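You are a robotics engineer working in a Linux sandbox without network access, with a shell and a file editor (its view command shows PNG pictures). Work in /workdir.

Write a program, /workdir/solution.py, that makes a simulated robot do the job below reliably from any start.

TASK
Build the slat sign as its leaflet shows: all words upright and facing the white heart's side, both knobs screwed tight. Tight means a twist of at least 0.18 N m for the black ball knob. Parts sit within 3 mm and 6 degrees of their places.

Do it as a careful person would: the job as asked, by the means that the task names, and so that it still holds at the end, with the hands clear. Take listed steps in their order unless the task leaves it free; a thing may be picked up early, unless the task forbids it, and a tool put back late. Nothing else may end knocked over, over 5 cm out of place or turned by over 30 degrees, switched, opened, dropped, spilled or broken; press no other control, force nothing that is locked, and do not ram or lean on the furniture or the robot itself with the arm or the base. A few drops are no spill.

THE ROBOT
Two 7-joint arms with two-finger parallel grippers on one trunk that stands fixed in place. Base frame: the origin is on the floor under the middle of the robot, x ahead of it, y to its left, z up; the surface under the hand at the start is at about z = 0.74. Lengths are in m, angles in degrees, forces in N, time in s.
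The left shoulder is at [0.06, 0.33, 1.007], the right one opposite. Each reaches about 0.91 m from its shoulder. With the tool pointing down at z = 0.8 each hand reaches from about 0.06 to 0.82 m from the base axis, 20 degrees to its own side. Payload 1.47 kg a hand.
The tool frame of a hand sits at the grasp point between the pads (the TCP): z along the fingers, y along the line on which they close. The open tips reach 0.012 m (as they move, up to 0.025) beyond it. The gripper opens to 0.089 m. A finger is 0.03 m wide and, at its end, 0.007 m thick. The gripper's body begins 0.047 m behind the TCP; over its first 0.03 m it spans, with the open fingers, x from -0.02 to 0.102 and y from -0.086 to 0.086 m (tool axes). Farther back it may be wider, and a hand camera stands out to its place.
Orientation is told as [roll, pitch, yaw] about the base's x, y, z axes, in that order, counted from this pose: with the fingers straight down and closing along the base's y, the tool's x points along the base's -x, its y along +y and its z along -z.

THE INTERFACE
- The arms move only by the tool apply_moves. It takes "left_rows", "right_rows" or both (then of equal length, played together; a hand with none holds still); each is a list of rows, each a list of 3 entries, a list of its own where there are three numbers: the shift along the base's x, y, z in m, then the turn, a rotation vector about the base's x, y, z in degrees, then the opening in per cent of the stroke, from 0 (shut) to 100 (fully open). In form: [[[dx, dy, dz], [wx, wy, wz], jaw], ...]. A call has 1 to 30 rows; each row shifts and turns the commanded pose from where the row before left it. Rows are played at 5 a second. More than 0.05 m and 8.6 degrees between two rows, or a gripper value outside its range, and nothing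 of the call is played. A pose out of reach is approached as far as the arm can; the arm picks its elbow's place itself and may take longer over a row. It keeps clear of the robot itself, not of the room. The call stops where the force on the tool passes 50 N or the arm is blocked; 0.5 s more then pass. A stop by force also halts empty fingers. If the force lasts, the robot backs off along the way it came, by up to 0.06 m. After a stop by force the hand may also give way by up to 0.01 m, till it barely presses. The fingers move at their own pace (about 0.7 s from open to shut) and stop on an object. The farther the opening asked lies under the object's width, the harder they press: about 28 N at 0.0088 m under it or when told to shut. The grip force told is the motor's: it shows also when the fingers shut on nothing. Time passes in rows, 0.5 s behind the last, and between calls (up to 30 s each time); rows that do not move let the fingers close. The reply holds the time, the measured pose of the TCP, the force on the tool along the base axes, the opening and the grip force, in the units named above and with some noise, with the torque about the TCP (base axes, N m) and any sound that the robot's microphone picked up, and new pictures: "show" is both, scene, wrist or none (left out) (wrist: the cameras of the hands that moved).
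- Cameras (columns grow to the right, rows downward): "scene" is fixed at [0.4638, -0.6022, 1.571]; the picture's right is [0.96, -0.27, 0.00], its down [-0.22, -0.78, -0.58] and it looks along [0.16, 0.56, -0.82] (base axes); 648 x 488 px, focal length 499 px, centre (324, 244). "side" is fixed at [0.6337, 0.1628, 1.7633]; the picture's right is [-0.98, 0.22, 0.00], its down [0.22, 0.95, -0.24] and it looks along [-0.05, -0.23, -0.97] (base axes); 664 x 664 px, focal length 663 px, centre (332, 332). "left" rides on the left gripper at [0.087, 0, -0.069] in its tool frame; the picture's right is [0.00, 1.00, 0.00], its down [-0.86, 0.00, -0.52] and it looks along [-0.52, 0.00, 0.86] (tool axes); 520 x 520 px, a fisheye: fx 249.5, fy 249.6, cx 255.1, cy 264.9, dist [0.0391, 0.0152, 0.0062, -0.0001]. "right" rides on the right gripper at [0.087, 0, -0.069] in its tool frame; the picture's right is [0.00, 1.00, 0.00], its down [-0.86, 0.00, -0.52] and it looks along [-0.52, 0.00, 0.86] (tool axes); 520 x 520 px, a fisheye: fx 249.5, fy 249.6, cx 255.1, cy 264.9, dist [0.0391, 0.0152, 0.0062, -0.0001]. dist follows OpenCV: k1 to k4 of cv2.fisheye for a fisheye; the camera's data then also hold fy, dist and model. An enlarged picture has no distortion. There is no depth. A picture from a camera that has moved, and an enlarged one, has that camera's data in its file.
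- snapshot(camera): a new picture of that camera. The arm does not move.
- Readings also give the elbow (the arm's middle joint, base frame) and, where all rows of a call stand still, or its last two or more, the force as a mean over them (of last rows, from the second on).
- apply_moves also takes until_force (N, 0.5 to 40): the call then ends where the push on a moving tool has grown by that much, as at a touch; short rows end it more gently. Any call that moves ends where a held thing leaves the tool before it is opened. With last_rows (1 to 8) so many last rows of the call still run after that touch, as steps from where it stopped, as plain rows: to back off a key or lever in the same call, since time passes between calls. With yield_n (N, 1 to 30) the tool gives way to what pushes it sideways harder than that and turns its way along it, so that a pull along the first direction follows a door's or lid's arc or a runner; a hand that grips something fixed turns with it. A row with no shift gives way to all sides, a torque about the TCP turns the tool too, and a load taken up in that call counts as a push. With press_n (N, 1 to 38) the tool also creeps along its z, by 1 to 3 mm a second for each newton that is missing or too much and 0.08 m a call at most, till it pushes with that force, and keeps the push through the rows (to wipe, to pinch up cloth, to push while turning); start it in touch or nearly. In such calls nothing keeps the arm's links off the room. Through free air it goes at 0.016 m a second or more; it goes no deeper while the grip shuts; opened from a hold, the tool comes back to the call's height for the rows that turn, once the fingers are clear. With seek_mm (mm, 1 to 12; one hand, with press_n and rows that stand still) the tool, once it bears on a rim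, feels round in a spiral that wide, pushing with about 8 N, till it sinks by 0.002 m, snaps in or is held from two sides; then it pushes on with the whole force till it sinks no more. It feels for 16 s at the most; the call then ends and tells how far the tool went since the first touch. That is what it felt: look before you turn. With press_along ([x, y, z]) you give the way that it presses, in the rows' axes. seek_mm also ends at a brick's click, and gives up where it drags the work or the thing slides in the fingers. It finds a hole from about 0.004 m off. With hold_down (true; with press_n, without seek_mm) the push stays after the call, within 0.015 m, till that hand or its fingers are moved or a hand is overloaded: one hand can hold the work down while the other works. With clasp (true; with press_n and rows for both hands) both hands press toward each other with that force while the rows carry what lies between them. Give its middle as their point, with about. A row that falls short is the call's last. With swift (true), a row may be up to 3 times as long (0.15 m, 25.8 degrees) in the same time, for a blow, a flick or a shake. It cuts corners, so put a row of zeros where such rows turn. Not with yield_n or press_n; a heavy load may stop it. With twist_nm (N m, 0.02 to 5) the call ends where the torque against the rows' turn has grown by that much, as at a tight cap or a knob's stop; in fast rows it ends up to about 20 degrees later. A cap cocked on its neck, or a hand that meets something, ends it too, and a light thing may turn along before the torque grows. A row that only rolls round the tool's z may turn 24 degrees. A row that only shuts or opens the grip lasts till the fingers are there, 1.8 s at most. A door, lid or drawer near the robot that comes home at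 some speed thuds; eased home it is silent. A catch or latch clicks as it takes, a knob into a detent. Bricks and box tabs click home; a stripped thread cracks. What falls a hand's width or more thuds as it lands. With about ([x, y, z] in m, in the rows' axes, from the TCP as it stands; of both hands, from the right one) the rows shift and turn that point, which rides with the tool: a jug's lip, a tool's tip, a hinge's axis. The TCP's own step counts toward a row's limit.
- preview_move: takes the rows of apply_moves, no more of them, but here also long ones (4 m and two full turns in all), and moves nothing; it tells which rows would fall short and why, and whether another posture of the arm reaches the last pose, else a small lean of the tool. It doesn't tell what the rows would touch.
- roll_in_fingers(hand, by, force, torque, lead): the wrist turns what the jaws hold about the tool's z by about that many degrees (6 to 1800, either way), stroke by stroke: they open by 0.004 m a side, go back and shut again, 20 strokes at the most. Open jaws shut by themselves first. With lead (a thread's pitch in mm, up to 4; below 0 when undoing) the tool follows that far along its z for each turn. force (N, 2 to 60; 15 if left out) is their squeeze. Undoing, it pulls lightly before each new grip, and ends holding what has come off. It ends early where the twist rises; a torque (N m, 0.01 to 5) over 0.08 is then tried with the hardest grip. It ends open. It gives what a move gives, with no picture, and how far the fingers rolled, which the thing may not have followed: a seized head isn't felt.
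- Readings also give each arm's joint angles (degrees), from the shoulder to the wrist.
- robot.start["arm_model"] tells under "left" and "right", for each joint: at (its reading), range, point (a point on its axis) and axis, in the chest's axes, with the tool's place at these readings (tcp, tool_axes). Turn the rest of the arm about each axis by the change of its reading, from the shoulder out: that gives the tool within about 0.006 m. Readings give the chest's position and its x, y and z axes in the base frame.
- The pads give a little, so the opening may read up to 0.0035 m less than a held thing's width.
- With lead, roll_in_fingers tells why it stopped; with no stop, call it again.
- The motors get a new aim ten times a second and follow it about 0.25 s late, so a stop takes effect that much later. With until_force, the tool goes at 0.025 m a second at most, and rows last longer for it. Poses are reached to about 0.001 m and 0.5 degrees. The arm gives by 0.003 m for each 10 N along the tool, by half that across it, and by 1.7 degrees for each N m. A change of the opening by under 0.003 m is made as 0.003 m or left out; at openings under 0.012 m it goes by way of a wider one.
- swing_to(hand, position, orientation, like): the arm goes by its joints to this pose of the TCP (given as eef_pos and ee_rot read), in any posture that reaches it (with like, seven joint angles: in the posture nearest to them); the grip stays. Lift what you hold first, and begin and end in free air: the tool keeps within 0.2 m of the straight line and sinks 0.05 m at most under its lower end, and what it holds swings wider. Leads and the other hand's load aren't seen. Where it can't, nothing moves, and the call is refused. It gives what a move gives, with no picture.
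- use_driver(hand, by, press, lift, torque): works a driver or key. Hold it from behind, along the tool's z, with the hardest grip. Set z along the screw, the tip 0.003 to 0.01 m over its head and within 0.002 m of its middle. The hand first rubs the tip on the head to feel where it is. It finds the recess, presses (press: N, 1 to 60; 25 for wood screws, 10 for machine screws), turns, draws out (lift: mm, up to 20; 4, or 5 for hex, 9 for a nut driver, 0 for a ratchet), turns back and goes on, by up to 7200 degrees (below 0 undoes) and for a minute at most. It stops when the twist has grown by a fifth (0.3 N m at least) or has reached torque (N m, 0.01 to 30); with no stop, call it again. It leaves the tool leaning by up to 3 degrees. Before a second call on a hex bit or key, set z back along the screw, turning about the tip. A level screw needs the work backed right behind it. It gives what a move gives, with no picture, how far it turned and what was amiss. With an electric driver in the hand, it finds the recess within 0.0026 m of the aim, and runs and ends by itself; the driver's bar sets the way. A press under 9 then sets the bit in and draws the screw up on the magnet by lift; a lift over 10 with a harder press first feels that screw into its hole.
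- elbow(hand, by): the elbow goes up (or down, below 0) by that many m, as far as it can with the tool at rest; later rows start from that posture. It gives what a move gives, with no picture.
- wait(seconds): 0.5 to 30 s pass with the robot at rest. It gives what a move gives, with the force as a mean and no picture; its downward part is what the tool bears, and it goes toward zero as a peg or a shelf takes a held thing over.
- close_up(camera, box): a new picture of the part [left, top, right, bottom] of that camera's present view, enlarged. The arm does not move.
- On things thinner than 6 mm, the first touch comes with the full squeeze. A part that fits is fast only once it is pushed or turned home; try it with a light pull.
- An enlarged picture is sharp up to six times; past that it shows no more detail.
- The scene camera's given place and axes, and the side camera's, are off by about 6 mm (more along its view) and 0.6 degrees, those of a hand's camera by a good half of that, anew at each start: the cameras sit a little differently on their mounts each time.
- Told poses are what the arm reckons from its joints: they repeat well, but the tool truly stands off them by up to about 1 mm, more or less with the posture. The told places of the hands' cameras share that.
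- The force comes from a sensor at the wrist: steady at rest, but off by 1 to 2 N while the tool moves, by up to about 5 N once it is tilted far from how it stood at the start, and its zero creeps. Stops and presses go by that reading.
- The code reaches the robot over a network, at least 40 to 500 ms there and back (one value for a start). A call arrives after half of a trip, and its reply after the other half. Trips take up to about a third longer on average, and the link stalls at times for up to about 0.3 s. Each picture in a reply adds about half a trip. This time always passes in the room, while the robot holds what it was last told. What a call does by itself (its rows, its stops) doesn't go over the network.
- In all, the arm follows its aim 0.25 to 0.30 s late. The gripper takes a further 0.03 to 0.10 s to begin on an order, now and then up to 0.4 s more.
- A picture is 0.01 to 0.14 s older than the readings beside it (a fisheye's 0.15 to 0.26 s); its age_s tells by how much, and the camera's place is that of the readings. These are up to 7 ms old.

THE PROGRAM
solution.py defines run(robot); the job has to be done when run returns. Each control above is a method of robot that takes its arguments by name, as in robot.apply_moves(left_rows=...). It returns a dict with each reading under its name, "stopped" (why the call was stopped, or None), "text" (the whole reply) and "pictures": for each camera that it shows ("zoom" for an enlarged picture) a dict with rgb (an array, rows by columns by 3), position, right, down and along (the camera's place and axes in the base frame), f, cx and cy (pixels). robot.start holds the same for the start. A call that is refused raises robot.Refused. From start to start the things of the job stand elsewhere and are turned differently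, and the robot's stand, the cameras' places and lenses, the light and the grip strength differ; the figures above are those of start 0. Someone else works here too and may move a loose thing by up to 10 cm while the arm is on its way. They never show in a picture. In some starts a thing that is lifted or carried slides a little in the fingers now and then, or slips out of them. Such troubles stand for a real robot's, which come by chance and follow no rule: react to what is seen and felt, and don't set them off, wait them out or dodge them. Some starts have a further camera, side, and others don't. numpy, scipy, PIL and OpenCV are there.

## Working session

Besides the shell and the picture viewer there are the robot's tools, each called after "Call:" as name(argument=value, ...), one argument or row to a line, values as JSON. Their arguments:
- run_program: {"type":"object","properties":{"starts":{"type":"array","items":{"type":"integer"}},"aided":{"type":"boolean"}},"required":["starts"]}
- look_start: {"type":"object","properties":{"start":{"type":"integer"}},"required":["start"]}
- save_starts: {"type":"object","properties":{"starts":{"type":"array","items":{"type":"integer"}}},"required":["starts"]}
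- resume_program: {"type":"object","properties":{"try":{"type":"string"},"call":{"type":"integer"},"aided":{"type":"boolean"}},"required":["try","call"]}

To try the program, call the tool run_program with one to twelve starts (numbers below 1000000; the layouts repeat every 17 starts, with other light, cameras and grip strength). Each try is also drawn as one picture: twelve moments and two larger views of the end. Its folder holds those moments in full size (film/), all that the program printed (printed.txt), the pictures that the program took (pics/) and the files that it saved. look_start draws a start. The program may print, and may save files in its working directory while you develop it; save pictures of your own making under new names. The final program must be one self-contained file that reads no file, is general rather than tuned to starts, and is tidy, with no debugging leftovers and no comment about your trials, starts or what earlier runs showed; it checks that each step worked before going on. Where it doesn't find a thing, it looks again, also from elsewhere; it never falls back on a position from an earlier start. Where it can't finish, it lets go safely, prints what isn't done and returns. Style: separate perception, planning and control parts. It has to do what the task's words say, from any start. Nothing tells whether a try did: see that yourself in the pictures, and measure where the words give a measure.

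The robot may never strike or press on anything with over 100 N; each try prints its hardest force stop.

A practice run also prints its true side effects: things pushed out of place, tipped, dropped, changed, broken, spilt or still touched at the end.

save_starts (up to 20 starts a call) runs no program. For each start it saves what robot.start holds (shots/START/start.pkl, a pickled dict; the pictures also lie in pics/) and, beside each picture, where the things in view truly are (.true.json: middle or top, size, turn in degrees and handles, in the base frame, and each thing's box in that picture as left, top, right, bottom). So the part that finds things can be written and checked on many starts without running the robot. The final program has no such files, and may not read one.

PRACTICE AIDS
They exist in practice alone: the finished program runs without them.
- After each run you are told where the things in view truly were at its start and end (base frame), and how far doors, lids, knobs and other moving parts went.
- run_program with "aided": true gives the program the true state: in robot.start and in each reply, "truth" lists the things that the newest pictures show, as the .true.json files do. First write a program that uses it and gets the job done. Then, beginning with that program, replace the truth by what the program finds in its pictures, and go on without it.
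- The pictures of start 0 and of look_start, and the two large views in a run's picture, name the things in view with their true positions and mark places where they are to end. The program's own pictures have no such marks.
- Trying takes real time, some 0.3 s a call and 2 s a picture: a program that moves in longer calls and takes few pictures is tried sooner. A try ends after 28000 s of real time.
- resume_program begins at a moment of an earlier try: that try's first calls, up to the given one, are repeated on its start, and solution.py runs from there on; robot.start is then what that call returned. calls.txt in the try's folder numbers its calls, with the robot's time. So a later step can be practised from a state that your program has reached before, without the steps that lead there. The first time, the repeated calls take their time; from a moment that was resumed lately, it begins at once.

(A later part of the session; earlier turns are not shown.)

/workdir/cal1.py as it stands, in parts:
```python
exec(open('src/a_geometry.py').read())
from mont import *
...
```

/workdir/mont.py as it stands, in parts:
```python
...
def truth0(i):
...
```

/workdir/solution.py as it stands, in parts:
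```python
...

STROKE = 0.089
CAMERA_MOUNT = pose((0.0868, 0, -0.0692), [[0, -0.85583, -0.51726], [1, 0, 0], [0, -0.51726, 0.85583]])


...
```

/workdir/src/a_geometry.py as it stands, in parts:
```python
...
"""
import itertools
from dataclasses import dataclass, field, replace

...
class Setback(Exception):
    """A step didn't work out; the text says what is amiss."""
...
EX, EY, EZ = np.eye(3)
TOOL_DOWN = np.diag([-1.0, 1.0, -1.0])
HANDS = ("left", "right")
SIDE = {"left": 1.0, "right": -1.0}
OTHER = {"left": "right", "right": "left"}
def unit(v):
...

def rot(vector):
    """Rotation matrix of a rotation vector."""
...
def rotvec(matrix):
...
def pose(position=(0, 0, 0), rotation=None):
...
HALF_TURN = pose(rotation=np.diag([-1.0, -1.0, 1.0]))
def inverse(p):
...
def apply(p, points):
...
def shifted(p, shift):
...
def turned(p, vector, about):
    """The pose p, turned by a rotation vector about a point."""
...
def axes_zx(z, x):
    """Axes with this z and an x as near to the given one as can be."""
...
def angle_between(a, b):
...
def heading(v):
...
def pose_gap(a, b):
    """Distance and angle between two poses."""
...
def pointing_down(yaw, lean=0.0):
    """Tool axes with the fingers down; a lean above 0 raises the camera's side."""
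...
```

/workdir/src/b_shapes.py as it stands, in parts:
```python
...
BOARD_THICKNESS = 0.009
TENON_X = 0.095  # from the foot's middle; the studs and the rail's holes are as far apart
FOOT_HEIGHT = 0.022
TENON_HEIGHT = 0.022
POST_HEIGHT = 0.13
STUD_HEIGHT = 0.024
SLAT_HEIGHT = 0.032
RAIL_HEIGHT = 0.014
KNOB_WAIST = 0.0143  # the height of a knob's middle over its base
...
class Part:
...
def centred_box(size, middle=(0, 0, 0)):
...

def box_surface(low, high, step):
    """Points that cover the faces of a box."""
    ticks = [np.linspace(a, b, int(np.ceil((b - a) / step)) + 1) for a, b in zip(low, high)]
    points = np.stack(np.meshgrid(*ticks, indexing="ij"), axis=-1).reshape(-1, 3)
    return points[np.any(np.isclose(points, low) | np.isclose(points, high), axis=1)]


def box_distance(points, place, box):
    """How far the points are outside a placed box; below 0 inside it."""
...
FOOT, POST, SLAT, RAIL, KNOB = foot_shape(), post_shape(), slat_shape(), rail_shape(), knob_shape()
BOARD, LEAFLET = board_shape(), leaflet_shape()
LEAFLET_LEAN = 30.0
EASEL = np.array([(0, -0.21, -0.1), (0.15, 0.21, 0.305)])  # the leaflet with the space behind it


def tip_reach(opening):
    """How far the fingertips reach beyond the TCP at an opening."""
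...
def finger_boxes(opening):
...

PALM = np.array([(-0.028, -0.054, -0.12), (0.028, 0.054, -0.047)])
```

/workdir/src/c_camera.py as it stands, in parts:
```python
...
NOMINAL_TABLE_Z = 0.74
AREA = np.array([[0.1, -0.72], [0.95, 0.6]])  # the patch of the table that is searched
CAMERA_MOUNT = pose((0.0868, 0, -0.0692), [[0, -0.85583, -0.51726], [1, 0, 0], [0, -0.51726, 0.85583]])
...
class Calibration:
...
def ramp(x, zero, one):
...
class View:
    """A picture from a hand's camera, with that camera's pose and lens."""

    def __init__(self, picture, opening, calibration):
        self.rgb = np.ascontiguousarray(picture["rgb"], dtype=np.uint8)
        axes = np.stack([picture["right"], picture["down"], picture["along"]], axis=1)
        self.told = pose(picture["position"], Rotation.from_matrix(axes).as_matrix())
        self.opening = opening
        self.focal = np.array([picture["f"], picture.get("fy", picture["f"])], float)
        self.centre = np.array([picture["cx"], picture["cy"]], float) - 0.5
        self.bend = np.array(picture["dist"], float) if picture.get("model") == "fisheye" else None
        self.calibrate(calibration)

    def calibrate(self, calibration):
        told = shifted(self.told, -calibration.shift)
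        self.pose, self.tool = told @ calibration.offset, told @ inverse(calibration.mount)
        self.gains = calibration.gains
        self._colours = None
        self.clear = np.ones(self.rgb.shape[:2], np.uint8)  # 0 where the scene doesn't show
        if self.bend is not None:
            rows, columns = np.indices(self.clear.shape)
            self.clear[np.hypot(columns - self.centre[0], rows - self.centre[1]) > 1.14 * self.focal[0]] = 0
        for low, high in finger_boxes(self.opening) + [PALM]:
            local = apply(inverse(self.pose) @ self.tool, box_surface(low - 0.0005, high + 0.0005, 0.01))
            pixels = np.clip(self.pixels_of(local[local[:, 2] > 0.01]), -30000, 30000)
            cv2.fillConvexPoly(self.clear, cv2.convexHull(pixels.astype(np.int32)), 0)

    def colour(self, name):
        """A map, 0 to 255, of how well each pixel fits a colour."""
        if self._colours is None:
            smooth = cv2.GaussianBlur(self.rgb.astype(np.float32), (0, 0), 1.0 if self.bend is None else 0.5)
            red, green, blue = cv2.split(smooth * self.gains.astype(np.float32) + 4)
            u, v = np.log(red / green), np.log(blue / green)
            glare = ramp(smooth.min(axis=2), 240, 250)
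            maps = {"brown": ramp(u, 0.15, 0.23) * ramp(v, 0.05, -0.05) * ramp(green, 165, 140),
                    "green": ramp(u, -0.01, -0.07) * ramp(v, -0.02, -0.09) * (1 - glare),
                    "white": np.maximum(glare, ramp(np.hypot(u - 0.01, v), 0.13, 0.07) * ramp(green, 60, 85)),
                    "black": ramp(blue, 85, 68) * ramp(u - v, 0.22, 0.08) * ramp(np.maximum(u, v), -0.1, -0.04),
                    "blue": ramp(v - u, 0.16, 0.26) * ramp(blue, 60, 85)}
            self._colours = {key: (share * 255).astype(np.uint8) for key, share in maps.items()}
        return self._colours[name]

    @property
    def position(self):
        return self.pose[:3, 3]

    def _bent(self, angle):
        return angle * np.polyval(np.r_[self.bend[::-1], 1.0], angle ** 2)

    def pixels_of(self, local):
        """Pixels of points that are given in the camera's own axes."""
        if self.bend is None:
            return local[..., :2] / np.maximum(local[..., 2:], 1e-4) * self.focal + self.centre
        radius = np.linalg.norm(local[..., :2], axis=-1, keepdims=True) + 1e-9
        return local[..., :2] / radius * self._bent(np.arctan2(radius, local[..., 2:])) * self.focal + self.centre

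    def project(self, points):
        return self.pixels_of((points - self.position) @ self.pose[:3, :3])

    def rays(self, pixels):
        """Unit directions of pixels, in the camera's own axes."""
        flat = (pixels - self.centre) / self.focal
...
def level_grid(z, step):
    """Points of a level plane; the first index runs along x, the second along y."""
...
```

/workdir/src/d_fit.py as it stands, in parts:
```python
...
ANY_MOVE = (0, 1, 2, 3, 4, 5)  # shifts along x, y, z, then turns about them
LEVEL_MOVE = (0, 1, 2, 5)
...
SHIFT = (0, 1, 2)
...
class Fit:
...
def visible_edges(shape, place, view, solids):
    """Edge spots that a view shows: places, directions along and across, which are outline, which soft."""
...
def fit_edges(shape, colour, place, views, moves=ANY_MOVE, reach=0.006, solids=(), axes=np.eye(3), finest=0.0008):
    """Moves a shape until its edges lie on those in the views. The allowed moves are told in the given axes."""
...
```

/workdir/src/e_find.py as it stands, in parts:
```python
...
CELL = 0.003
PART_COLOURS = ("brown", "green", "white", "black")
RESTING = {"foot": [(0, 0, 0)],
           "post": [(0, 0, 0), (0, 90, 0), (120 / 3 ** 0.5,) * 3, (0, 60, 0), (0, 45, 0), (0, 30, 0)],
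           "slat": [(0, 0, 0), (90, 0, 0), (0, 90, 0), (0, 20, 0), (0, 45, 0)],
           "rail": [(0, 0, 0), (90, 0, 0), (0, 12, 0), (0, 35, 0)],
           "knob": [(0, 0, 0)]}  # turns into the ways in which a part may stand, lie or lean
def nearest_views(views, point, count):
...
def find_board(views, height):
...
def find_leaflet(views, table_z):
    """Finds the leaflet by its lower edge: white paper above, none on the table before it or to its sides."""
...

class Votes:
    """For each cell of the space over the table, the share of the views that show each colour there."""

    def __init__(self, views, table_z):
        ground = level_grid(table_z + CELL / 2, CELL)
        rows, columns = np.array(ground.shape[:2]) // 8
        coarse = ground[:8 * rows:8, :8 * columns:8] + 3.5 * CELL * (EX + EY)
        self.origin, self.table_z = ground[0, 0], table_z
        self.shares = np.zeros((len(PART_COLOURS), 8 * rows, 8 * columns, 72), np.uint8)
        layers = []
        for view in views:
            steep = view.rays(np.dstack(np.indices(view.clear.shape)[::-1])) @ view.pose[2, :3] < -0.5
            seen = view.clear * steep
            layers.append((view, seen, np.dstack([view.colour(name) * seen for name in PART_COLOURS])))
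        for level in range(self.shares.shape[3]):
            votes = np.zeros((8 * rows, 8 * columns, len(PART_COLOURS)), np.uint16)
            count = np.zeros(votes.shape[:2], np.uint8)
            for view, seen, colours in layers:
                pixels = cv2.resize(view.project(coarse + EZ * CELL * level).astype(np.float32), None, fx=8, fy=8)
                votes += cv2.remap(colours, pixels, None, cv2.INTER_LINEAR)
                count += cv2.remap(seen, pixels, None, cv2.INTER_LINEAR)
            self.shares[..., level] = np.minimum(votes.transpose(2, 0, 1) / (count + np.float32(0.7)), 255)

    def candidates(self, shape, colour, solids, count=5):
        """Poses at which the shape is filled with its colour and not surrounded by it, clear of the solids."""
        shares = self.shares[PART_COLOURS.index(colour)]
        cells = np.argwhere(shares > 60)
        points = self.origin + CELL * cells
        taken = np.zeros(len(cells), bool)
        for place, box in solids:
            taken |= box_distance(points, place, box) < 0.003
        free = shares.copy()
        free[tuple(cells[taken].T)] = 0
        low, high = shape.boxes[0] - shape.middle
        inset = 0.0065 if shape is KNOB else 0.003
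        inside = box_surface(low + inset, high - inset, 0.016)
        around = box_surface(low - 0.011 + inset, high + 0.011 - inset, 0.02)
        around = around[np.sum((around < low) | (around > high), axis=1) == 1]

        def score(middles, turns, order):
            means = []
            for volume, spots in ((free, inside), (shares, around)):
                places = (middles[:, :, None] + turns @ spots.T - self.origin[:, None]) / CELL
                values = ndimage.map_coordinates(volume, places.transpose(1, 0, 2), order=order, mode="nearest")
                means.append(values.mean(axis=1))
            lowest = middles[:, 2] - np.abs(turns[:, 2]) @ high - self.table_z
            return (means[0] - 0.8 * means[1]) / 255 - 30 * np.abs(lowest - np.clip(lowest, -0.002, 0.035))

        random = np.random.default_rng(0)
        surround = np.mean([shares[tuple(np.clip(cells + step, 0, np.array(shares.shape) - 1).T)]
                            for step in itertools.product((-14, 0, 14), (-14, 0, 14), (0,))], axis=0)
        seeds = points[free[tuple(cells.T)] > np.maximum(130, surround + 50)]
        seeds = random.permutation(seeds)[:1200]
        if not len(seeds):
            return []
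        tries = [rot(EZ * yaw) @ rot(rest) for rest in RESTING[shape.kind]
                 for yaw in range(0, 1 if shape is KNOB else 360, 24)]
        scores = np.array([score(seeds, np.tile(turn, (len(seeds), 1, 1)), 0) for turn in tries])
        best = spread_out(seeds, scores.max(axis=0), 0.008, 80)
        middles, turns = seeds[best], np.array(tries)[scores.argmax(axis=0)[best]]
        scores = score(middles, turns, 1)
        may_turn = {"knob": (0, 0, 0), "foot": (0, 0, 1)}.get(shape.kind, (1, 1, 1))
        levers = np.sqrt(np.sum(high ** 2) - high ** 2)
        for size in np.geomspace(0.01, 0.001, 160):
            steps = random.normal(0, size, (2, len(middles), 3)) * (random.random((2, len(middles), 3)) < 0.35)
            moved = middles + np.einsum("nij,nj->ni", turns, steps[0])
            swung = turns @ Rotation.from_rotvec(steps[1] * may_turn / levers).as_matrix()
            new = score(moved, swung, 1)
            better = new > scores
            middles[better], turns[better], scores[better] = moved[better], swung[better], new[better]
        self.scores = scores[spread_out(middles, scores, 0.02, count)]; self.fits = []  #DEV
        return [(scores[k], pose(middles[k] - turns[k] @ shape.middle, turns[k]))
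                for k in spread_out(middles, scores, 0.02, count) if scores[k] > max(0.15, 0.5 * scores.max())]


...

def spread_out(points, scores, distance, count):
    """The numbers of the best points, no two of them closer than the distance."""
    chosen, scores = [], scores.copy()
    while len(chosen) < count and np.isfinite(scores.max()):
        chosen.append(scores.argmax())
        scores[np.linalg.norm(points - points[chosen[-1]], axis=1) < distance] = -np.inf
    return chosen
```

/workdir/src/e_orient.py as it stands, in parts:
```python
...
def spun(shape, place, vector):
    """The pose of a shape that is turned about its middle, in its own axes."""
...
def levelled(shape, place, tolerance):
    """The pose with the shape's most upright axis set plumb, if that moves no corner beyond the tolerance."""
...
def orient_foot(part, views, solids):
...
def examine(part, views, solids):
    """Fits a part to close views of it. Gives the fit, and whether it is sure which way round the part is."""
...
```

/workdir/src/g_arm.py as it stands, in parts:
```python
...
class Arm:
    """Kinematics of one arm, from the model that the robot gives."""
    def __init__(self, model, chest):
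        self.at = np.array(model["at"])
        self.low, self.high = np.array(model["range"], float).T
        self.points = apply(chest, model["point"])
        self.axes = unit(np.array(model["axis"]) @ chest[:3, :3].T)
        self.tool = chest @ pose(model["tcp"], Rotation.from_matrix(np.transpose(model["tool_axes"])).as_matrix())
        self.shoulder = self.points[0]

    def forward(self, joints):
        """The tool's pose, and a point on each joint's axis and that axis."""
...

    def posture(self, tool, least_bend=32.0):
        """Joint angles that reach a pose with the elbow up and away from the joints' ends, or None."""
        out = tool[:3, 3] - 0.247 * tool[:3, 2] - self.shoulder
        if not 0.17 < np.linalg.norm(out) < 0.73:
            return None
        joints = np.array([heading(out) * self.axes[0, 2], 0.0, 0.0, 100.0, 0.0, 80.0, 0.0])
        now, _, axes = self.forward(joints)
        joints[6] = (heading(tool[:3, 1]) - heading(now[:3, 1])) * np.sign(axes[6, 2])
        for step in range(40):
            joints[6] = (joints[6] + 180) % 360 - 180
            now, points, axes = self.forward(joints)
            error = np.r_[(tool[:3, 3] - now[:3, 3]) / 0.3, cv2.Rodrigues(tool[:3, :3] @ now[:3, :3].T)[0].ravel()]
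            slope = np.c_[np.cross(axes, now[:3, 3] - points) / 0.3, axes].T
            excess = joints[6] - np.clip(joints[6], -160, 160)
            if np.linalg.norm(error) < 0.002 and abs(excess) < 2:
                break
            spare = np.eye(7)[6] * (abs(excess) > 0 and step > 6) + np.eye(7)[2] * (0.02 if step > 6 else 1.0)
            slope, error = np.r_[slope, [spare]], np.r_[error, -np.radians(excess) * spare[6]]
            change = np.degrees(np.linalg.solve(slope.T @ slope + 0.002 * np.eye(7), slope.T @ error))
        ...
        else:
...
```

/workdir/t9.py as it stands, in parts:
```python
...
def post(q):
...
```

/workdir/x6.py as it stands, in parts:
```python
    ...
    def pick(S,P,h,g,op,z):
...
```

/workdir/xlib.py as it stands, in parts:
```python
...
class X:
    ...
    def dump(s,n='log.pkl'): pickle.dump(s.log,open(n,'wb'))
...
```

View /workdir/v/a.png

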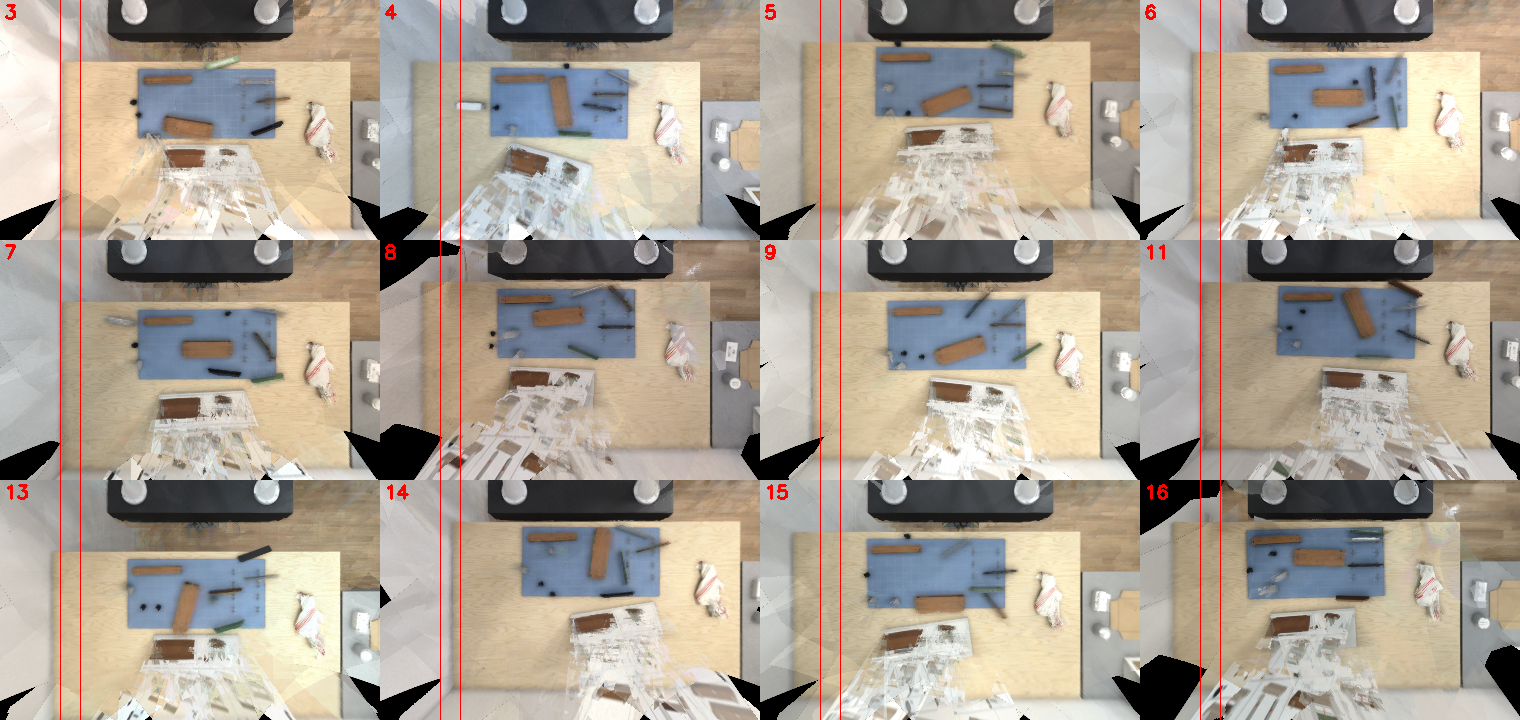

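```bash
cd /workdir && python3 - <<'E'
s=open('src/a_geometry.py').read()
s=s.replace('import itertools\n','import functools\nimport itertools\n')
open('src/a_geometry.py','w').write(s)

s=open('src/b_shapes.py').read()
s=s.replace('''PALM = np.array([(-0.028, -0.054, -0.12), (0.028, 0.054, -0.047)])
''','''PALM = np.array([(-0.028, -0.054, -0.12), (0.028, 0.054, -0.047)])
HAND_BOXES = np.array([PALM,
                       [(-0.045, -0.054, -0.25), (0.045, 0.054, -0.12)],  # wrist
                       [(-0.058, -0.03, -0.122), (-0.028, 0.03, -0.081)],  # the gripper's drive
                       [(0.028, -0.012, -0.13), (0.09, 0.012, -0.085)],  # the camera's strut
                       [(0.074, -0.024, -0.105), (0.108, 0.024, -0.067)]])  # camera


@dataclass
class Load:
    """A part in a hand."""
    hand: str
    part: Part
    pose: np.ndarray  # in the tool's frame
    width: float
''')
s=s.replace('''EASEL = np.array([(0, -0.21, -0.1), (0.15, 0.21, 0.305)])  # the leaflet with the space behind it
''','''EASEL = np.array([(0, -0.21, -0.1), (0.15, 0.21, 0.305)])  # the leaflet with the space behind it
BENCH = np.array([(-0.22, -0.7, -0.1), (0.7, 0.7, -BOARD_THICKNESS)])  # in the board's frame
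''')
s=s.replace('''STUD_HEIGHT = 0.024
''','''POST_TOP = FOOT_HEIGHT + POST_HEIGHT
STUD_HEIGHT = 0.024
''')
s=s.replace('''    @property
    def middle(self):
        return np.mean(self.boxes[0], axis=0)

    @property
    def size(self):
        return np.ptp(self.boxes[0], axis=0)

    @property
    def corners(self):
        return np.array([c for box in self.boxes for c in itertools.product(*np.transpose(box))])
''','''    def __post_init__(self):
        self.middle, self.size = np.mean(self.boxes[0], axis=0), np.ptp(self.boxes[0], axis=0)
        self.corners = np.concatenate([box_corners(box) for box in self.boxes])
        self.surface = np.concatenate([box_surface(*box, 0.012) for box in self.boxes])
''')
s=s.replace('''def box_surface(''','''def box_corners(box):
    return np.array(list(itertools.product(*np.transpose(box))))


def box_surface(''')
open('src/b_shapes.py','w').write(s)

s=open('src/c_camera.py').read()
s=s.replace('''                    "black": ramp(blue, 85, 68) * ramp(u - v, 0.22, 0.08) * ramp(np.maximum(u, v), -0.1, -0.04),''',
'''                    "black": ramp(blue, 90, 72) * ramp(abs(v - u - 0.1), 0.3, 0.19) * ramp(np.maximum(u, v), -0.1, -0.04),''')
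s=s.replace('''    def __init__(self, picture, opening, calibration):''','''    def __init__(self, picture, opening, calibration, arm_points=()):''')
s=s.replace('''        self.opening = opening
''','''        self.opening, self.arm_points = opening, arm_points
''')
s=s.replace('''        for low, high in finger_boxes(self.opening) + [PALM]:
            local = apply(inverse(self.pose) @ self.tool, box_surface(low - 0.0005, high + 0.0005, 0.01))
            pixels = np.clip(self.pixels_of(local[local[:, 2] > 0.01]), -30000, 30000)
            cv2.fillConvexPoly(self.clear, cv2.convexHull(pixels.astype(np.int32)), 0)
''','''        hand = [apply(self.tool, box_surface(low - 0.0005, high + 0.0005, 0.01))
                for low, high in finger_boxes(self.opening) + [PALM]]
        ball = ARM_RADIUS * unit(box_surface(-np.ones(3), np.ones(3), 0.7))
        for points in hand + [point + ball for point in self.arm_points]:
            local = apply(inverse(self.pose), points)
            pixels = np.clip(self.pixels_of(local[local[:, 2] > 0.01]), -30000, 30000)
            if len(pixels):
                cv2.fillConvexPoly(self.clear, cv2.convexHull(pixels.astype(np.int32)), 0)
''')
s=s.replace('AREA = np.array([[0.1, -0.72], [0.95, 0.6]])','AREA = np.array([[0.12, -0.72], [0.9, 0.62]])')
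open('src/c_camera.py','w').write(s)
s=open('src/b_shapes.py').read()
s=s.replace('''PALM = np''','''STROKE = 0.089
ARM_RADIUS = 0.065
PALM = np''',1); open('src/b_shapes.py','w').write(s)

s=open('src/e_find.py').read()
i=s.index('class Votes'); j=s.index('def spread_out')
s=s[:i]+'''class Votes:
    """For each cell of the space over the table, the share of the views that show each colour there."""

    def __init__(self, views, board):
        self.board, self.table_z = board, board[2, 3] - BOARD_THICKNESS
        ground = level_grid(self.table_z + CELL / 2, CELL)
        rows, columns = np.array(ground.shape[:2]) // 8
        coarse = ground[:8 * rows:8, :8 * columns:8] + 3.5 * CELL * (EX + EY)
        self.origin = ground[0, 0]
        self.shares = np.zeros((len(PART_COLOURS), 8 * rows, 8 * columns, 72), np.uint8)
        layers = []
        for view in views:
            steep = view.rays(np.dstack(np.indices(view.clear.shape)[::-1])) @ view.pose[2, :3] < -0.5
            seen = view.clear * steep
            layers.append((view, seen, np.dstack([view.colour(name) * seen for name in PART_COLOURS])))
        for level in range(self.shares.shape[3]):
            votes = np.zeros((8 * rows, 8 * columns, len(PART_COLOURS)), np.uint16)
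            count = np.zeros(votes.shape[:2], np.uint8)
            for view, seen, colours in layers:
                pixels = cv2.resize(view.project(coarse + EZ * CELL * level).astype(np.float32), None, fx=8, fy=8)
                votes += cv2.remap(colours, pixels, None, cv2.INTER_LINEAR)
                count += cv2.remap(seen, pixels, None, cv2.INTER_LINEAR)
            self.shares[..., level] = np.minimum(votes.transpose(2, 0, 1) / (count + np.float32(0.7)), 255)

    def unexplained(self, shares, solids):
        """A colour's shares without the cells of known solids, and the spots at which it stands out."""
        cells = np.argwhere(shares > 60)
        points = self.origin + CELL * cells
        taken = box_distance(points, self.board, BENCH + [(-0.05, 0.08, 0), (0, -0.08, 1)]) > 0
        for place, box in solids:
            taken |= box_distance(points, place, box) < 0.003
        free = shares.copy()
        free[tuple(cells[taken].T)] = 0
        surround = np.mean([shares[tuple(np.clip(cells + step, 0, np.array(shares.shape) - 1).T)]
                            for step in itertools.product((-14, 0, 14), (-14, 0, 14), (0,))], axis=0)
        return free, points[free[tuple(cells.T)] > np.maximum(130, surround + 50)]

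    def candidates(self, shape, colour, solids):
        """Scored poses at which the shape is filled with its colour and not flanked by it."""
        shares = self.shares[PART_COLOURS.index(colour)]
        free, seeds = self.unexplained(shares, solids)
        if not len(seeds):
            return []
        half, inset = shape.size / 2, 0.0065 if shape is KNOB else 0.003
        inside = box_surface(inset - half, half - inset, 0.016)
        around = box_surface(inset - half - 0.011, half - inset + 0.011, 0.02)
        around = around[np.sum(np.abs(around) > half, axis=1) == 1]

        def score(middles, turns, order):
            filled, flanked = (ndimage.map_coordinates(
                volume, (middles[:, :, None] + turns @ spots.T - self.origin[:, None]).transpose(1, 0, 2) / CELL,
                order=order, mode="nearest") for volume, spots in ((free, inside), (shares, around)))
            sideways = 1.15 - np.abs(turns[:, 2]) @ (np.abs(around) > half).T
            lowest = middles[:, 2] - np.abs(turns[:, 2]) @ half - self.table_z
            return ((filled.mean(axis=1) - 0.9 * np.average(flanked, axis=1, weights=sideways)) / 255
                    - 30 * np.abs(lowest - np.clip(lowest, -0.002, 0.035)))

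        random = np.random.default_rng(0)
        seeds = random.permutation(seeds)[:1200]
        tries = [rot(EZ * yaw) @ rot(rest) for rest in RESTING[shape]
                 for yaw in range(0, 1 if shape is KNOB else 360, 24)]
        scores = np.array([score(seeds, np.tile(turn, (len(seeds), 1, 1)), 0) for turn in tries])
        best = spread_out(seeds, scores.max(axis=0), 0.008, 80)
        middles, turns = seeds[best], np.array(tries)[scores.argmax(axis=0)[best]]
        scores = score(middles, turns, 1)
        levers = np.sqrt(np.sum(half ** 2) - half ** 2)
        may_turn = {KNOB: (0, 0, 0), FOOT: (0, 0, 1)}.get(shape, (1, 1, 1))
        for size in np.geomspace(0.01, 0.001, 160):
            steps = random.normal(0, size, (2, len(middles), 3)) * (random.random((2, len(middles), 3)) < 0.35)
            moved = middles + np.einsum("nij,nj->ni", turns, steps[0])
            swung = turns @ Rotation.from_rotvec(steps[1] * may_turn / levers).as_matrix()
            new = score(moved, swung, 1)
            better = new > scores
            middles[better], turns[better], scores[better] = moved[better], swung[better], new[better]
        return [(scores[k], pose(middles[k] - turns[k] @ shape.middle, turns[k]))
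                for k in spread_out(middles, scores, 0.02, 5) if scores[k] > max(0.15, 0.6 * scores.max())]


def find_part(part, votes, views, solids):
    """The best fit of a part among the places where its colour shows."""
    shape, found = part.shape, [(0.0, Fit(None))]
    length = np.eye(3)[shape.size.argmax()]
    votes.fits = []  #DEV
    for score, place in votes.candidates(shape, part.colour, solids):
        near = nearest_views(views, apply(place, shape.middle), 6)
        tries = [place]
        if shape not in (FOOT, KNOB):
            up = place[2, :3] - length * (place[2, :3] @ length)
            tries += [spun(shape, place, length * np.degrees(np.arctan2(np.cross(side, up) @ length, side @ up)))
                      for side in np.eye(3)[length == 0]]
        for start in tries:
            moves = {FOOT: LEVEL_MOVE, KNOB: SHIFT}.get(shape, ANY_MOVE)
            fit = fit_edges(shape, part.colour, start, near, moves, 0.01, solids, finest=0.002)
            apart = np.all([box_distance(apply(fit.pose, shape.surface), *solid) > 0 for solid in solids], axis=0)
            votes.fits.append(fit); fit.score = score * apart.mean()  #DEV
            found.append((score * apart.mean() * fit.quality * fit.detail, fit))
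    return max(found, key=lambda pair: pair[0])[1]


'''+s[j:]
for k in ('foot','post','slat','rail','knob'): s=s.replace(f'"{k}": [',f'{k.upper()}: [')
open('src/e_find.py','w').write(s)

s=open('src/g_arm.py').read()
s=s.replace('''    def posture(self''','''    def links(self, joints):
        """Points along the arm, from its foot to the wrist; the last six are on the forearm."""
        points = self.forward(joints)[1]
        corners = [self.shoulder - 0.25 * EZ, self.shoulder, points[2], points[3], points[5], points[6]]
        return np.concatenate([np.linspace(a, b, count + 1)[1:]
                               for a, b, count in zip(corners, corners[1:], (4, 5, 1, 5, 1))])

    def posture(self''')
open('src/g_arm.py','w').write(s)
E
cat > src/f_scene.py <<'E'
# ======================================================================================
# Perception: what is known of the table
# ======================================================================================

FOUND = 0.5  # the least quality of a fit that is believed


class Scene:
    def __init__(self):
        self.board = self.leaflet = None
        self.foot = Part("foot", FOOT, "brown")
        self.posts = [Part(f"{which} post", POST, "white") for which in ("first", "second")]
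        self.slats = [Part(f"{colour} slat", SLAT, colour) for colour in WORDS]
        self.rail = Part("rail", RAIL, "brown")
        self.knobs = [Part(f"{which} knob", KNOB, "black") for which in ("first", "second")]
        self.parts = [self.foot, *self.posts, self.rail, *self.slats, *self.knobs]  # the larger ones first

    @property
    def built(self):
        return [part for part in self.parts if part.seat is not None]

    def solids(self, *without):
        """The board, the leaflet and the parts, each as poses with boxes."""
        fixed = [(self.leaflet, EASEL)] + [(self.board, box) for box in BOARD.boxes]
        return fixed + [solid for part in self.parts if part.pose is not None and part not in without
                        for solid in part.solids]

    def find_parts(self, views):
        """Finds the foot, with what is built on it, and all loose parts anew."""
        votes = Votes(views, self.board)
        taken = [(self.leaflet, EASEL + [[-0.008], [0.008]]), (self.board, BOARD.boxes[0] - EZ * 0.003)]
        for part in [self.foot] + self.built + [part for part in self.parts[1:] if part.seat is None]:
            if part.seat is not None:
                part.pose = None if self.foot.pose is None else self.foot.pose @ part.seat
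            else:
                fit = find_part(part, votes, views, taken)
                part.pose = levelled(part.shape, fit.pose, 0.004) if fit.quality > FOUND else None
                trace_fit("found", part, fit)  #DEV
            if part.pose is not None:
                taken += part.solids
                if part is self.foot:
                    part.pose, _ = orient_foot(part, nearest_views(views, part.middle, 8), ())

    def refit(self, part, views, moves, reach, extra=()):
        fit = fit_edges(part.shape, part.colour, part.pose, views, moves, reach, self.solids(part) + list(extra))
        trace_fit("refit", part, fit)  #DEV
        return fit

    def move_sign(self, change):
        for part in [self.foot] + self.built:
            part.pose = change @ part.pose

    def refit_sign(self, views):
        """Measures the foot, and how the posts and the rail sit on it."""
        fit = self.refit(self.foot, views, LEVEL_MOVE, 0.008)
        if fit.quality < FOUND:
            raise Setback("the foot isn't where it was")
        self.move_sign(fit.pose @ inverse(self.foot.pose))
        for part in self.built:
            if part.shape in (POST, RAIL):
                fit = self.refit(part, views, ANY_MOVE, 0.004)
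                if fit.quality > FOUND and pose_gap(fit.pose, self.foot.pose @ part.seat)[0] < 0.006:
                    part.pose = fit.pose

    def sign_corners(self):
        return np.concatenate([apply(part.pose, part.shape.corners) for part in [self.foot] + self.built])


E
cat > src/h_grasp.py <<'E'
# ======================================================================================
# Planning: grasps and seats
# ======================================================================================

FINGER_GAP = 0.006  # between each open finger and the part
HOVER = 0.04  # how far over a grasp the hand stops to look


@dataclass(eq=False)
class Grasp:
    tool: np.ndarray  # the tool's pose in the part's frame
    width: float
    cost: float = 0.0


def opening_for(width):
    return min(width + 2 * FINGER_GAP, STROKE)


def over(tool, height=HOVER):
    """The tool drawn up from a grasp, in the plane of its pads."""
    return shifted(tool, height * unit(EZ - tool[:3, 1] * tool[2, 1]))


def grasp_family(shape, closing, sides, heights, alongs=(0.0,), leans=(0,)):
    """Grasps that close along one direction and come from the given sides.

    A spot just inside the pads' lowest edge or corner lies so far toward that side (height)
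    and so far along it, from the part's middle.
    """
    width = 2 * 0.014 if shape is KNOB else abs(shape.size @ closing)
    grasps = []
    for side, height, along, lean, flip in itertools.product(sides, heights, alongs, leans, (1, -1)):
        y, z = flip * closing, -rot(closing * lean) @ side
        x = np.cross(y, z)
        spot = shape.middle + side * height + np.cross(closing, side) * along
        tcp = spot - z * (tip_reach(width) - 0.006) + x * 0.009 * np.clip(2 * x @ side, -1, 1)
        cost = abs(lean) / 60 + 10 * abs(along) + 100 * (height - min(heights))
        grasps.append(Grasp(pose(tcp, np.stack([x, y, z], axis=1)), width, cost))
    return grasps


# Grasps with which a part is built in.
FITTING_GRASPS = {
    FOOT: grasp_family(FOOT, EY, [EZ], [0.001], (0, -0.02, 0.02, -0.04, 0.04)),
    POST: [replace(grasp, cost=grasp.cost + 0.25 * (1 - grasp.tool[0, 0]) + 60 * (grasp.width - 0.026))
           for closing in (EY, EX) for grasp in grasp_family(POST, closing, [EZ], [0.039], leans=(0, -15, 15))],
    SLAT: grasp_family(SLAT, EY, [EZ], [0.007], (0, -0.012, 0.012, -0.03, 0.03)),
    RAIL: grasp_family(RAIL, EY, [EZ, -EZ], [0.0025], (0, -0.02, 0.02, -0.04, 0.04)),
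    KNOB: [grasp for yaw in range(0, 180, 30) for grasp in grasp_family(KNOB, rot(EZ * yaw) @ EY, [EZ], [0.0])],
}
# Further grasps, with which it is turned upright.
LEANS = (0, -20, 20, -35, 35, -45, 45, -55, 55)
ALONGS = (0, -0.025, 0.025, -0.05, 0.05)
TURNING_GRASPS = {
    FOOT: [],
    POST: [grasp for closing, side in ((EY, EX), (EX, EY))
           for grasp in grasp_family(POST, closing, [side, -side], [0.0, 0.006], (0, -0.02, 0.02, -0.04, 0.04), LEANS)],
    SLAT: (grasp_family(SLAT, EY, [EZ, -EZ], [0.002, 0.008], ALONGS, LEANS)
           + grasp_family(SLAT, EZ, [EY, -EY], [0.002, 0.0045, 0.0065], ALONGS, LEANS)),
    RAIL: (grasp_family(RAIL, EY, [EZ, -EZ], [0.0025, 0.005], ALONGS, LEANS)
           + grasp_family(RAIL, EZ, [EY, -EY], [0.003], ALONGS, LEANS)),
    KNOB: grasp_family(KNOB, EY, [rot(EY * turn) @ EZ for turn in (0, -27, -90, -137, 180)], [0.0],
                       leans=LEANS + (-62, 62)),
}
# The directions of a part that may point up when it is set down, from the best to the worst.
UPS = {
    FOOT: [[EZ]],
    POST: [[EZ], [EX, -EX, EY, -EY]],
    SLAT: [[EZ], [EX, -EX], [-EZ, EY, -EY]],
    RAIL: [[EZ, -EZ], [EX, -EX], [EY, -EY]],
    KNOB: [[rot(EY * turn) @ EZ] for turn in (0, -90, 180)],
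}


def seats_of(part, scene):
    """The poses in the foot's frame that the leaflet allows for a part."""
    if part.shape is SLAT:
        return [pose(EZ * (FOOT_HEIGHT + SLAT_HEIGHT * (scene.slats.index(part) + 0.5)))]
    if part.shape is RAIL:
        return [pose(EZ * (POST_TOP + RAIL_HEIGHT / 2), rot(turn)) for turn in 180 * np.eye(4, 3)]
    if part.shape is POST:
        seats = [pose((-TENON_X, 0, FOOT_HEIGHT))]
    else:
        seats = [pose((-TENON_X, 0, POST_TOP + RAIL_HEIGHT + KNOB_WAIST), rot(EZ * yaw)) for yaw in range(0, 360, 90)]
    taken = [other.seat[0, 3] for other in scene.built if other.shape is part.shape]
    return [seat for seat in seats + [HALF_TURN @ seat for seat in seats] if seat[0, 3] not in taken]


def entry_pose(part, seat, scene):
    """The pose over its seat at which a part first meets the tenon, the grooves or the studs."""
    if part.shape is POST:
        return scene.foot.pose @ shifted(seat, EZ * TENON_HEIGHT)
    mouth = (0.0125, 0, POST_HEIGHT) if part.shape is SLAT else (0, 0, POST_HEIGHT + STUD_HEIGHT)
    a, b = (apply(post.pose, mouth) for post in sorted(scene.posts, key=lambda post: post.seat[0, 3]))
    position = (a + b) / 2 + (b - a) / 2 * seat[0, 3] / TENON_X + EZ * part.shape.size[2] / 2
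    return pose(position, axes_zx(EZ, b - a) @ seat[:3, :3])


E
cat > src/i_plan.py <<'E'
# ======================================================================================
# Planning: transfers and viewpoints
# ======================================================================================

CRUISE = NOMINAL_TABLE_Z + 0.245  # a travelling hand and its load stay above this height
PARK = {hand: pose((0.3, 0.5 * SIDE[hand], 1.08), pointing_down(180)) for hand in HANDS}
EASY_REACH = 0.66  # from a shoulder, measured level


@dataclass
class Transfer:
    """One hand takes a part to its seat in the sign or, failing that, to a place on the board."""
    hand: str
    grasp: Grasp
    seat: np.ndarray = None
    place: np.ndarray = None


@functools.lru_cache(maxsize=None)
def hand_points(opening):
    """Points that cover the hand, and the room that each of them needs."""
    boxes = finger_boxes(opening) + list(HAND_BOXES)
    tips = np.concatenate([box_surface(*box, 0.007) for box in boxes[:4]])
    rest = np.concatenate([box_surface(*box, 0.016) for box in boxes[4:]])
    return np.r_[tips, rest], np.r_[np.full(len(tips), 0.0015), np.full(len(rest), 0.006)]


class Obstacles:
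    def __init__(self, solids):
        self.solids = solids
        corners = np.array([apply(place, box_corners(box)) for place, box in solids])
        self.low, self.high = corners.min(axis=1), corners.max(axis=1)

    def crowding(self, points, margins=0.0, roomy=0.015):
        """0 where the points have ample room, about 1 for each solid that they graze, infinite in a clash."""
        reach = np.max(margins) + roomy
        near = np.all((self.low < points.max(axis=0) + reach) & (self.high > points.min(axis=0) - reach), axis=1)
        total = 0.0
        for k in np.flatnonzero(near):
            room = np.min(box_distance(points, *self.solids[k]) - margins)
            if room < 0:
                return np.inf
            total += max(1 - room / roomy, 0) ** 2
        return total

    def hand_crowding(self, tool, opening):
        points, margins = hand_points(round(opening, 4))
        return self.crowding(apply(tool, points), margins)


class Planner:
    def __init__(self, scene, arms):
        self.scene, self.arms = scene, arms

    def obstacles(self, hand, *without):
        """The things on the table, the bench with the walls beside it, the arms' feet and the parked arm."""
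        beside = [BENCH + [(-0.5, side * 1.4, 0), (0, side * 1.4, 1)] for side in (-1, 1)]
        robot = [centred_box((0.15, 0.15, 0.4), arm.shoulder - 0.13 * EZ) for arm in self.arms.values()]
        robot += [centred_box((0.3, 1.0, 0.1), (0, 0, 0.72)), centred_box((0.3, 0.2, 0.6), PARK[OTHER[hand]][:3, 3] + 0.27 * EZ)]
        return Obstacles([(self.scene.board, box) for box in [BENCH] + beside] + self.scene.solids(*without)
                         + [(pose(), box) for box in robot])

    def within_reach(self, hand, tool):
        """The tool, drawn toward the shoulder as far as the arm needs; None if that doesn't help."""
        arm = self.arms[hand]
        inward = unit((arm.shoulder - tool[:3, 3]) * (1, 1, 0))
        nearer = (shifted(tool, inward * pull) for pull in (0, 0.015, 0.03, 0.05, 0.08, 0.12))
        return next((place for place in nearer if arm.posture(place) is not None), None)

    def way_up(self, hand, tool, load=None):
        """Poses from this one up to where the hand can travel."""
        points = hand_points(0.0)[0]
        if load:
            points = np.r_[points, apply(load.pose, load.part.shape.corners)]
        top = shifted(tool, EZ * max(CRUISE - apply(tool, points)[:, 2].min(), 0))
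        reached = self.within_reach(hand, top)
        way = (top if reached is None else reached)[:3, 3] - tool[:3, 3]
        return [shifted(tool, way * (share ** 2, share ** 2, share)) for share in np.linspace(0, 1, 2 + int(way[2] / 0.04))]

    def arm_cost(self, hand, tool, obstacles):
        """How awkward a pose is for the arm; infinite if it can't take it."""
        arm = self.arms[hand]
        joints = arm.posture(tool)
        if joints is None:
            return np.inf
        return (ramp(joints[3], 70, 30) + 0.6 * ramp(abs(joints[6]), 110, 165) + ramp(abs(joints[2]), 0, 40)
                + obstacles.crowding(arm.links(joints)[-6:], ARM_RADIUS))

    def visit_cost(self, load, tool, obstacles):
        """How awkward it is to come down to a pose and take or leave a load there."""
        if tool[2, 2] > -0.42 or abs(tool[2, 1]) > 0.6:
            return np.inf
        opening, cost = opening_for(load.width), 2 * (1 + tool[2, 2]) ** 2

        def terms():
            yield 0.5 * obstacles.hand_crowding(tool, opening)
            yield 0.5 * obstacles.hand_crowding(tool, load.width)
            yield self.arm_cost(load.hand, tool, obstacles)
            way = self.way_up(load.hand, over(tool), load)
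            yield 0.3 * self.arm_cost(load.hand, way[-1], obstacles)
            for place in [over(tool, HOVER / 2)] + way:
                yield 0.1 * obstacles.hand_crowding(place, opening)

        for term in terms():
            cost += term
            if cost == np.inf:
                break
        return cost

    def picks(self, part, place, grasps):
        """The ways to take a part from a place, each a cost, a hand and a grasp; the cheapest first."""
        found = []
        for hand in HANDS:
            obstacles = self.obstacles(hand, part)
            for grasp in grasps:
                load = Load(hand, part, inverse(grasp.tool), grasp.width)
                found.append((grasp.cost + self.visit_cost(load, place @ grasp.tool, obstacles), hand, grasp))
        return sorted((pick for pick in found if pick[0] < np.inf), key=lambda pick: pick[0])

    def direct_transfer(self, part, place):
        best, best_cost = None, np.inf
        obstacles = {hand: self.obstacles(hand, part) for hand in HANDS}
        for pick_cost, hand, grasp in self.picks(part, place, FITTING_GRASPS[part.shape]):
            load = Load(hand, part, inverse(grasp.tool), grasp.width)
            for seat in seats_of(part, self.scene) if pick_cost < best_cost else ():
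                entry = entry_pose(part, seat, self.scene)
                depth = min(entry[2, 3] - (self.scene.foot.pose @ seat)[2, 3], 0.03)
                tool = shifted(entry, -EZ * depth) @ grasp.tool
                cost = pick_cost + self.visit_cost(load, tool, obstacles[hand])
                if cost < best_cost:
                    best, best_cost = Transfer(hand, grasp, seat=seat), cost
        return best

    def free_places(self, part, up):
        """Poses on the board with this direction of the part upward; those with most room first."""
        shape, board = part.shape, self.scene.board
        others = Obstacles([solid for solid in self.scene.solids(part) if solid[1] is not BOARD.boxes[0]])
        spots = apply(board, [(x, y, 0) for x in np.linspace(-0.14, 0.14, 11) for y in np.linspace(-0.3, 0.3, 21)])
        room = np.min([box_distance(spots, *solid) for solid in others.solids], axis=0)
        merit = np.minimum(room, 0.1) - 0.15 * np.linalg.norm(spots[:, :2] - (0.44, 0), axis=1)
        lying = axes_zx(up, EZ if abs(up[0]) > 0.5 else EX).T
        for spot, yaw in itertools.product(spots[spread_out(spots, merit, 0.05, 16)], range(0, 360, 30)):
            turn = rot(EZ * yaw) @ lying
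            place = pose(spot + EZ * abs(up @ shape.size) / 2 - turn @ shape.middle, turn)
            points = apply(place, shape.surface)
            on_board = np.all(np.abs(apply(inverse(board), points)[:, :2]) < BOARD.size[:2] / 2)
            if on_board and others.crowding(points, 0.02) < np.inf:
                yield place

    def set_downs(self, part, picks, places):
        """For each of the places that one of the picks serves, its cost and the transfer."""
        obstacles = {hand: self.obstacles(hand, part) for hand in HANDS}
        for place in places:
            best, best_cost, failures = None, np.inf, 0
            for pick_cost, hand, grasp in picks:
                tool = place @ grasp.tool
                if pick_cost < best_cost and tool[2, 2] < -0.42 and abs(tool[2, 1]) < 0.1 and failures < 12:
                    cost = pick_cost + self.visit_cost(Load(hand, part, inverse(grasp.tool), grasp.width), tool, obstacles[hand])
                    failures += cost >= best_cost
                    if cost < best_cost:
                        best, best_cost = Transfer(hand, grasp, place=place), cost
            if best:
                yield best_cost, best

    def regrasps(self, part, place):
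        """Transfers that set a part down elsewhere; those that leave it most nearly upright first."""
        picks = self.picks(part, place, FITTING_GRASPS[part.shape] + TURNING_GRASPS[part.shape])
        for up in itertools.chain(*UPS[part.shape]):
            usable = [pick for pick in picks if up @ pick[2].tool[:3, 2] < -0.42 and abs(up @ pick[2].tool[:3, 1]) < 0.1]
            options = self.set_downs(part, usable, self.free_places(part, up) if usable else ())
            for _ in range(3):
                yield from (transfer for _, transfer in sorted(itertools.islice(options, 14), key=lambda o: o[0])[:4])

    def next_transfer(self, part, place, spare):
        """The first transfer of a chain that brings a part to its seat with at most so many stops."""
        direct = self.direct_transfer(part, place)
        if direct or not spare:
            return direct
        return next((transfer for transfer in self.regrasps(part, place)
                     if self.next_transfer(part, transfer.place, spare - 1)), None)

    def site_strain(self, foot):
        """How far a sign on this foot would be from being easy to build; 0 if it is."""
        ends = apply(foot, [EX * TENON_X, -EX * TENON_X, (0, 0, 0)])
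        reach = np.array([np.linalg.norm((ends - arm.shoulder)[:, :2], axis=1) for arm in self.arms.values()])
        leaflet_room = box_distance(ends + EZ * POST_TOP, self.scene.leaflet, EASEL).min()
        return max(reach[:, :2].min(axis=0).max() - EASY_REACH, reach[:, 2].max() - EASY_REACH - 0.01, 0.1 - leaflet_room, 0)

    def better_site(self):
        """The least move of the foot after which the sign is easy to build, or None."""
        foot, board = self.scene.foot, self.scene.board
        others = Obstacles([solid for solid in self.scene.solids(foot) if solid[1] is not BOARD.boxes[0]])
        steps = np.linspace(-0.15, 0.15, 31)
        changes = sorted(itertools.product(steps, steps, range(-50, 51, 25)), key=lambda c: np.hypot(*c[:2]) + abs(c[2]) / 1500)
        places = (shifted(turned(foot.pose, EZ * yaw, foot.middle), (x, y, 0)) for x, y, yaw in changes)
        places = (place for place in places if not self.site_strain(shifted(place, EX * 0.005))
                  and np.all(np.abs(apply(inverse(board) @ place, FOOT.corners)[:, :2]) < BOARD.size[:2] / 2 + 0.01)
                  and others.crowding(apply(place, FOOT.surface), 0.025) < np.inf)
        picks = self.picks(foot, foot.pose, FITTING_GRASPS[FOOT])
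        return next((transfer for _, transfer in self.set_downs(foot, picks, places)), None)

    def deepest(self, load, tool, depth):
        """How far, up to that depth, the hand can go down from a pose and open there."""
        obstacles = self.obstacles(load.hand, load.part)
        for step in np.arange(0.02, depth, 0.002):
            if obstacles.hand_crowding(shifted(tool, -EZ * step), opening_for(load.width)) == np.inf:
                return step - 0.002
        return depth

    def viewpoint(self, hand, target, bearing, yaw_now):
        """A travelling pose from which the hand's camera sees a point from about this bearing, or None."""
        options = []
        for swerve, distance, twist in itertools.product((0, -25, 25, -50, 50), (0.19, 0.14, 0.09, 0.04), range(-90, 91, 30)):
            yaw = bearing + swerve + twist + 180
            turn = pointing_down(yaw)
            eye = target + rot(EZ * (bearing + swerve)) @ EX * distance
            tool = pose(np.r_[(eye - turn @ CAMERA_MOUNT[:3, 3])[:2], CRUISE + 0.03], turn)
            cost = abs(twist) / 4000 + abs((yaw - yaw_now + 180) % 360 - 180) / 3000 - distance * np.cos(np.radians(swerve))
            options.append((cost, tool))
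        obstacles = self.obstacles(hand)
        return next((tool for _, tool in sorted(options, key=lambda option: option[0])
                     if self.arm_cost(hand, tool, obstacles) < 1.3 and not obstacles.hand_crowding(tool, STROKE)), None)


E
python3 - <<'E'
s=open('/workdir/src/g_arm.py').read()
s=s.replace('''        self.shoulder = self.points[0]
''','''        self.shoulder = self.points[0]
        self.postures = {}
''').replace('''    def posture(self, tool, least_bend=32.0):
        """Joint angles that reach a pose with the elbow up and away from the joints' ends, or None."""
''','''    def posture(self, tool):
        """Joint angles that reach a pose with the elbow up and away from the joints' ends, or None."""
        key = np.round(tool * 1000).astype(int).tobytes()
        if key not in self.postures:
            self.postures[key] = self.solve(tool)
        return self.postures[key]

    def solve(self, tool, least_bend=32.0):
''')
open('/workdir/src/g_arm.py','w').write(s)
E
cat > src/j_rig.py <<'E'
# ======================================================================================
# Control: plain moves and pictures
# ======================================================================================

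SETTLE = 4  # still rows after which the arm is at rest


class Rig:
    """The robot with its latest readings."""

    def __init__(self, robot):
        self.robot = robot
        self.readings = dict(robot.start)
        chest = pose(self.readings["chest position"], np.transpose(self.readings["chest axes"]))
        self.arms = {hand: Arm(self.readings["arm_model"][hand], chest) for hand in HANDS}
        self.calibration = {hand: Calibration() for hand in HANDS}
        self.aim = {hand: self.tool(hand) for hand in HANDS}
        self.opening = {hand: STROKE for hand in HANDS}
        self.lens = {hand: self.snapshot(hand) for hand in HANDS}

    def tool(self, hand):
        turn = Rotation.from_euler("xyz", self.readings[hand + "_ee_rot"], degrees=True)
        return pose(self.readings[hand + "_eef_pos"], turn.as_matrix() @ TOOL_DOWN)

    def width(self, hand):
        return self.readings[hand + "_grip_width"]

    def joints(self, hand):
        return np.array(self.readings[hand + "_joint angles"])

    def call(self, name, **arguments):
        try:
            reply = getattr(self.robot, name)(**arguments)
        except self.robot.Refused as refusal:
            raise Setback(f"{name} was refused: {refusal}") from refusal
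        self.readings.update(reply)
        trace_call(self, name, arguments, reply)  #DEV
        return reply

    def rows(self, hand, goal, step, turn_step=8.0):
        """Rows that take the hand's aim straight to a goal."""
        shift, turn = goal[:3, 3] - self.aim[hand][:3, 3], rotvec(goal @ inverse(self.aim[hand]))
        count = int(max(np.linalg.norm(shift) / step, np.linalg.norm(turn) / turn_step) + 0.999)
        self.aim[hand] = goal
        return [[(shift / count).tolist(), (turn / count).tolist()] for _ in range(count)]

    def play(self, rows, rest, **options):
        """Plays each hand's rows, then holds still for some. Gives why it was stopped, or None."""
        count = max(max(map(len, rows.values())) + rest, 1)
        full = {hand + "_rows": [row + [100 * self.opening[hand] / STROKE]
                                 for row in own + [[[0, 0, 0], [0, 0, 0]]] * (count - len(own))]
                for hand, own in rows.items()}
        for first in range(0, count, 30):
            stopped = self.call("apply_moves", **{key: own[first:first + 30] for key, own in full.items()}, **options)["stopped"]
            if stopped:
                self.aim.update({hand: self.tool(hand) for hand in rows})
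                return stopped
        return None

    def move(self, hand, *goals, step=0.04, rest=0):
        """Moves through free air."""
        stopped = self.play({hand: [row for goal in goals for row in self.rows(hand, goal, step)]}, rest)
        if stopped or pose_gap(self.aim[hand], self.tool(hand))[0] > 0.015:
            self.aim[hand] = self.tool(hand)
            raise Setback(f"the {hand} hand didn't get there: {stopped or 'out of reach'}")

    def home_in(self, hand, goal):
        """Moves to a pose as exactly as the arm can."""
        self.move(hand, goal, step=0.004, rest=SETTLE)
        for _ in range(2):
            gap, angle = pose_gap(goal, self.tool(hand))
            print("      home", round(gap * 1000, 2), round(angle, 2))  #DEV
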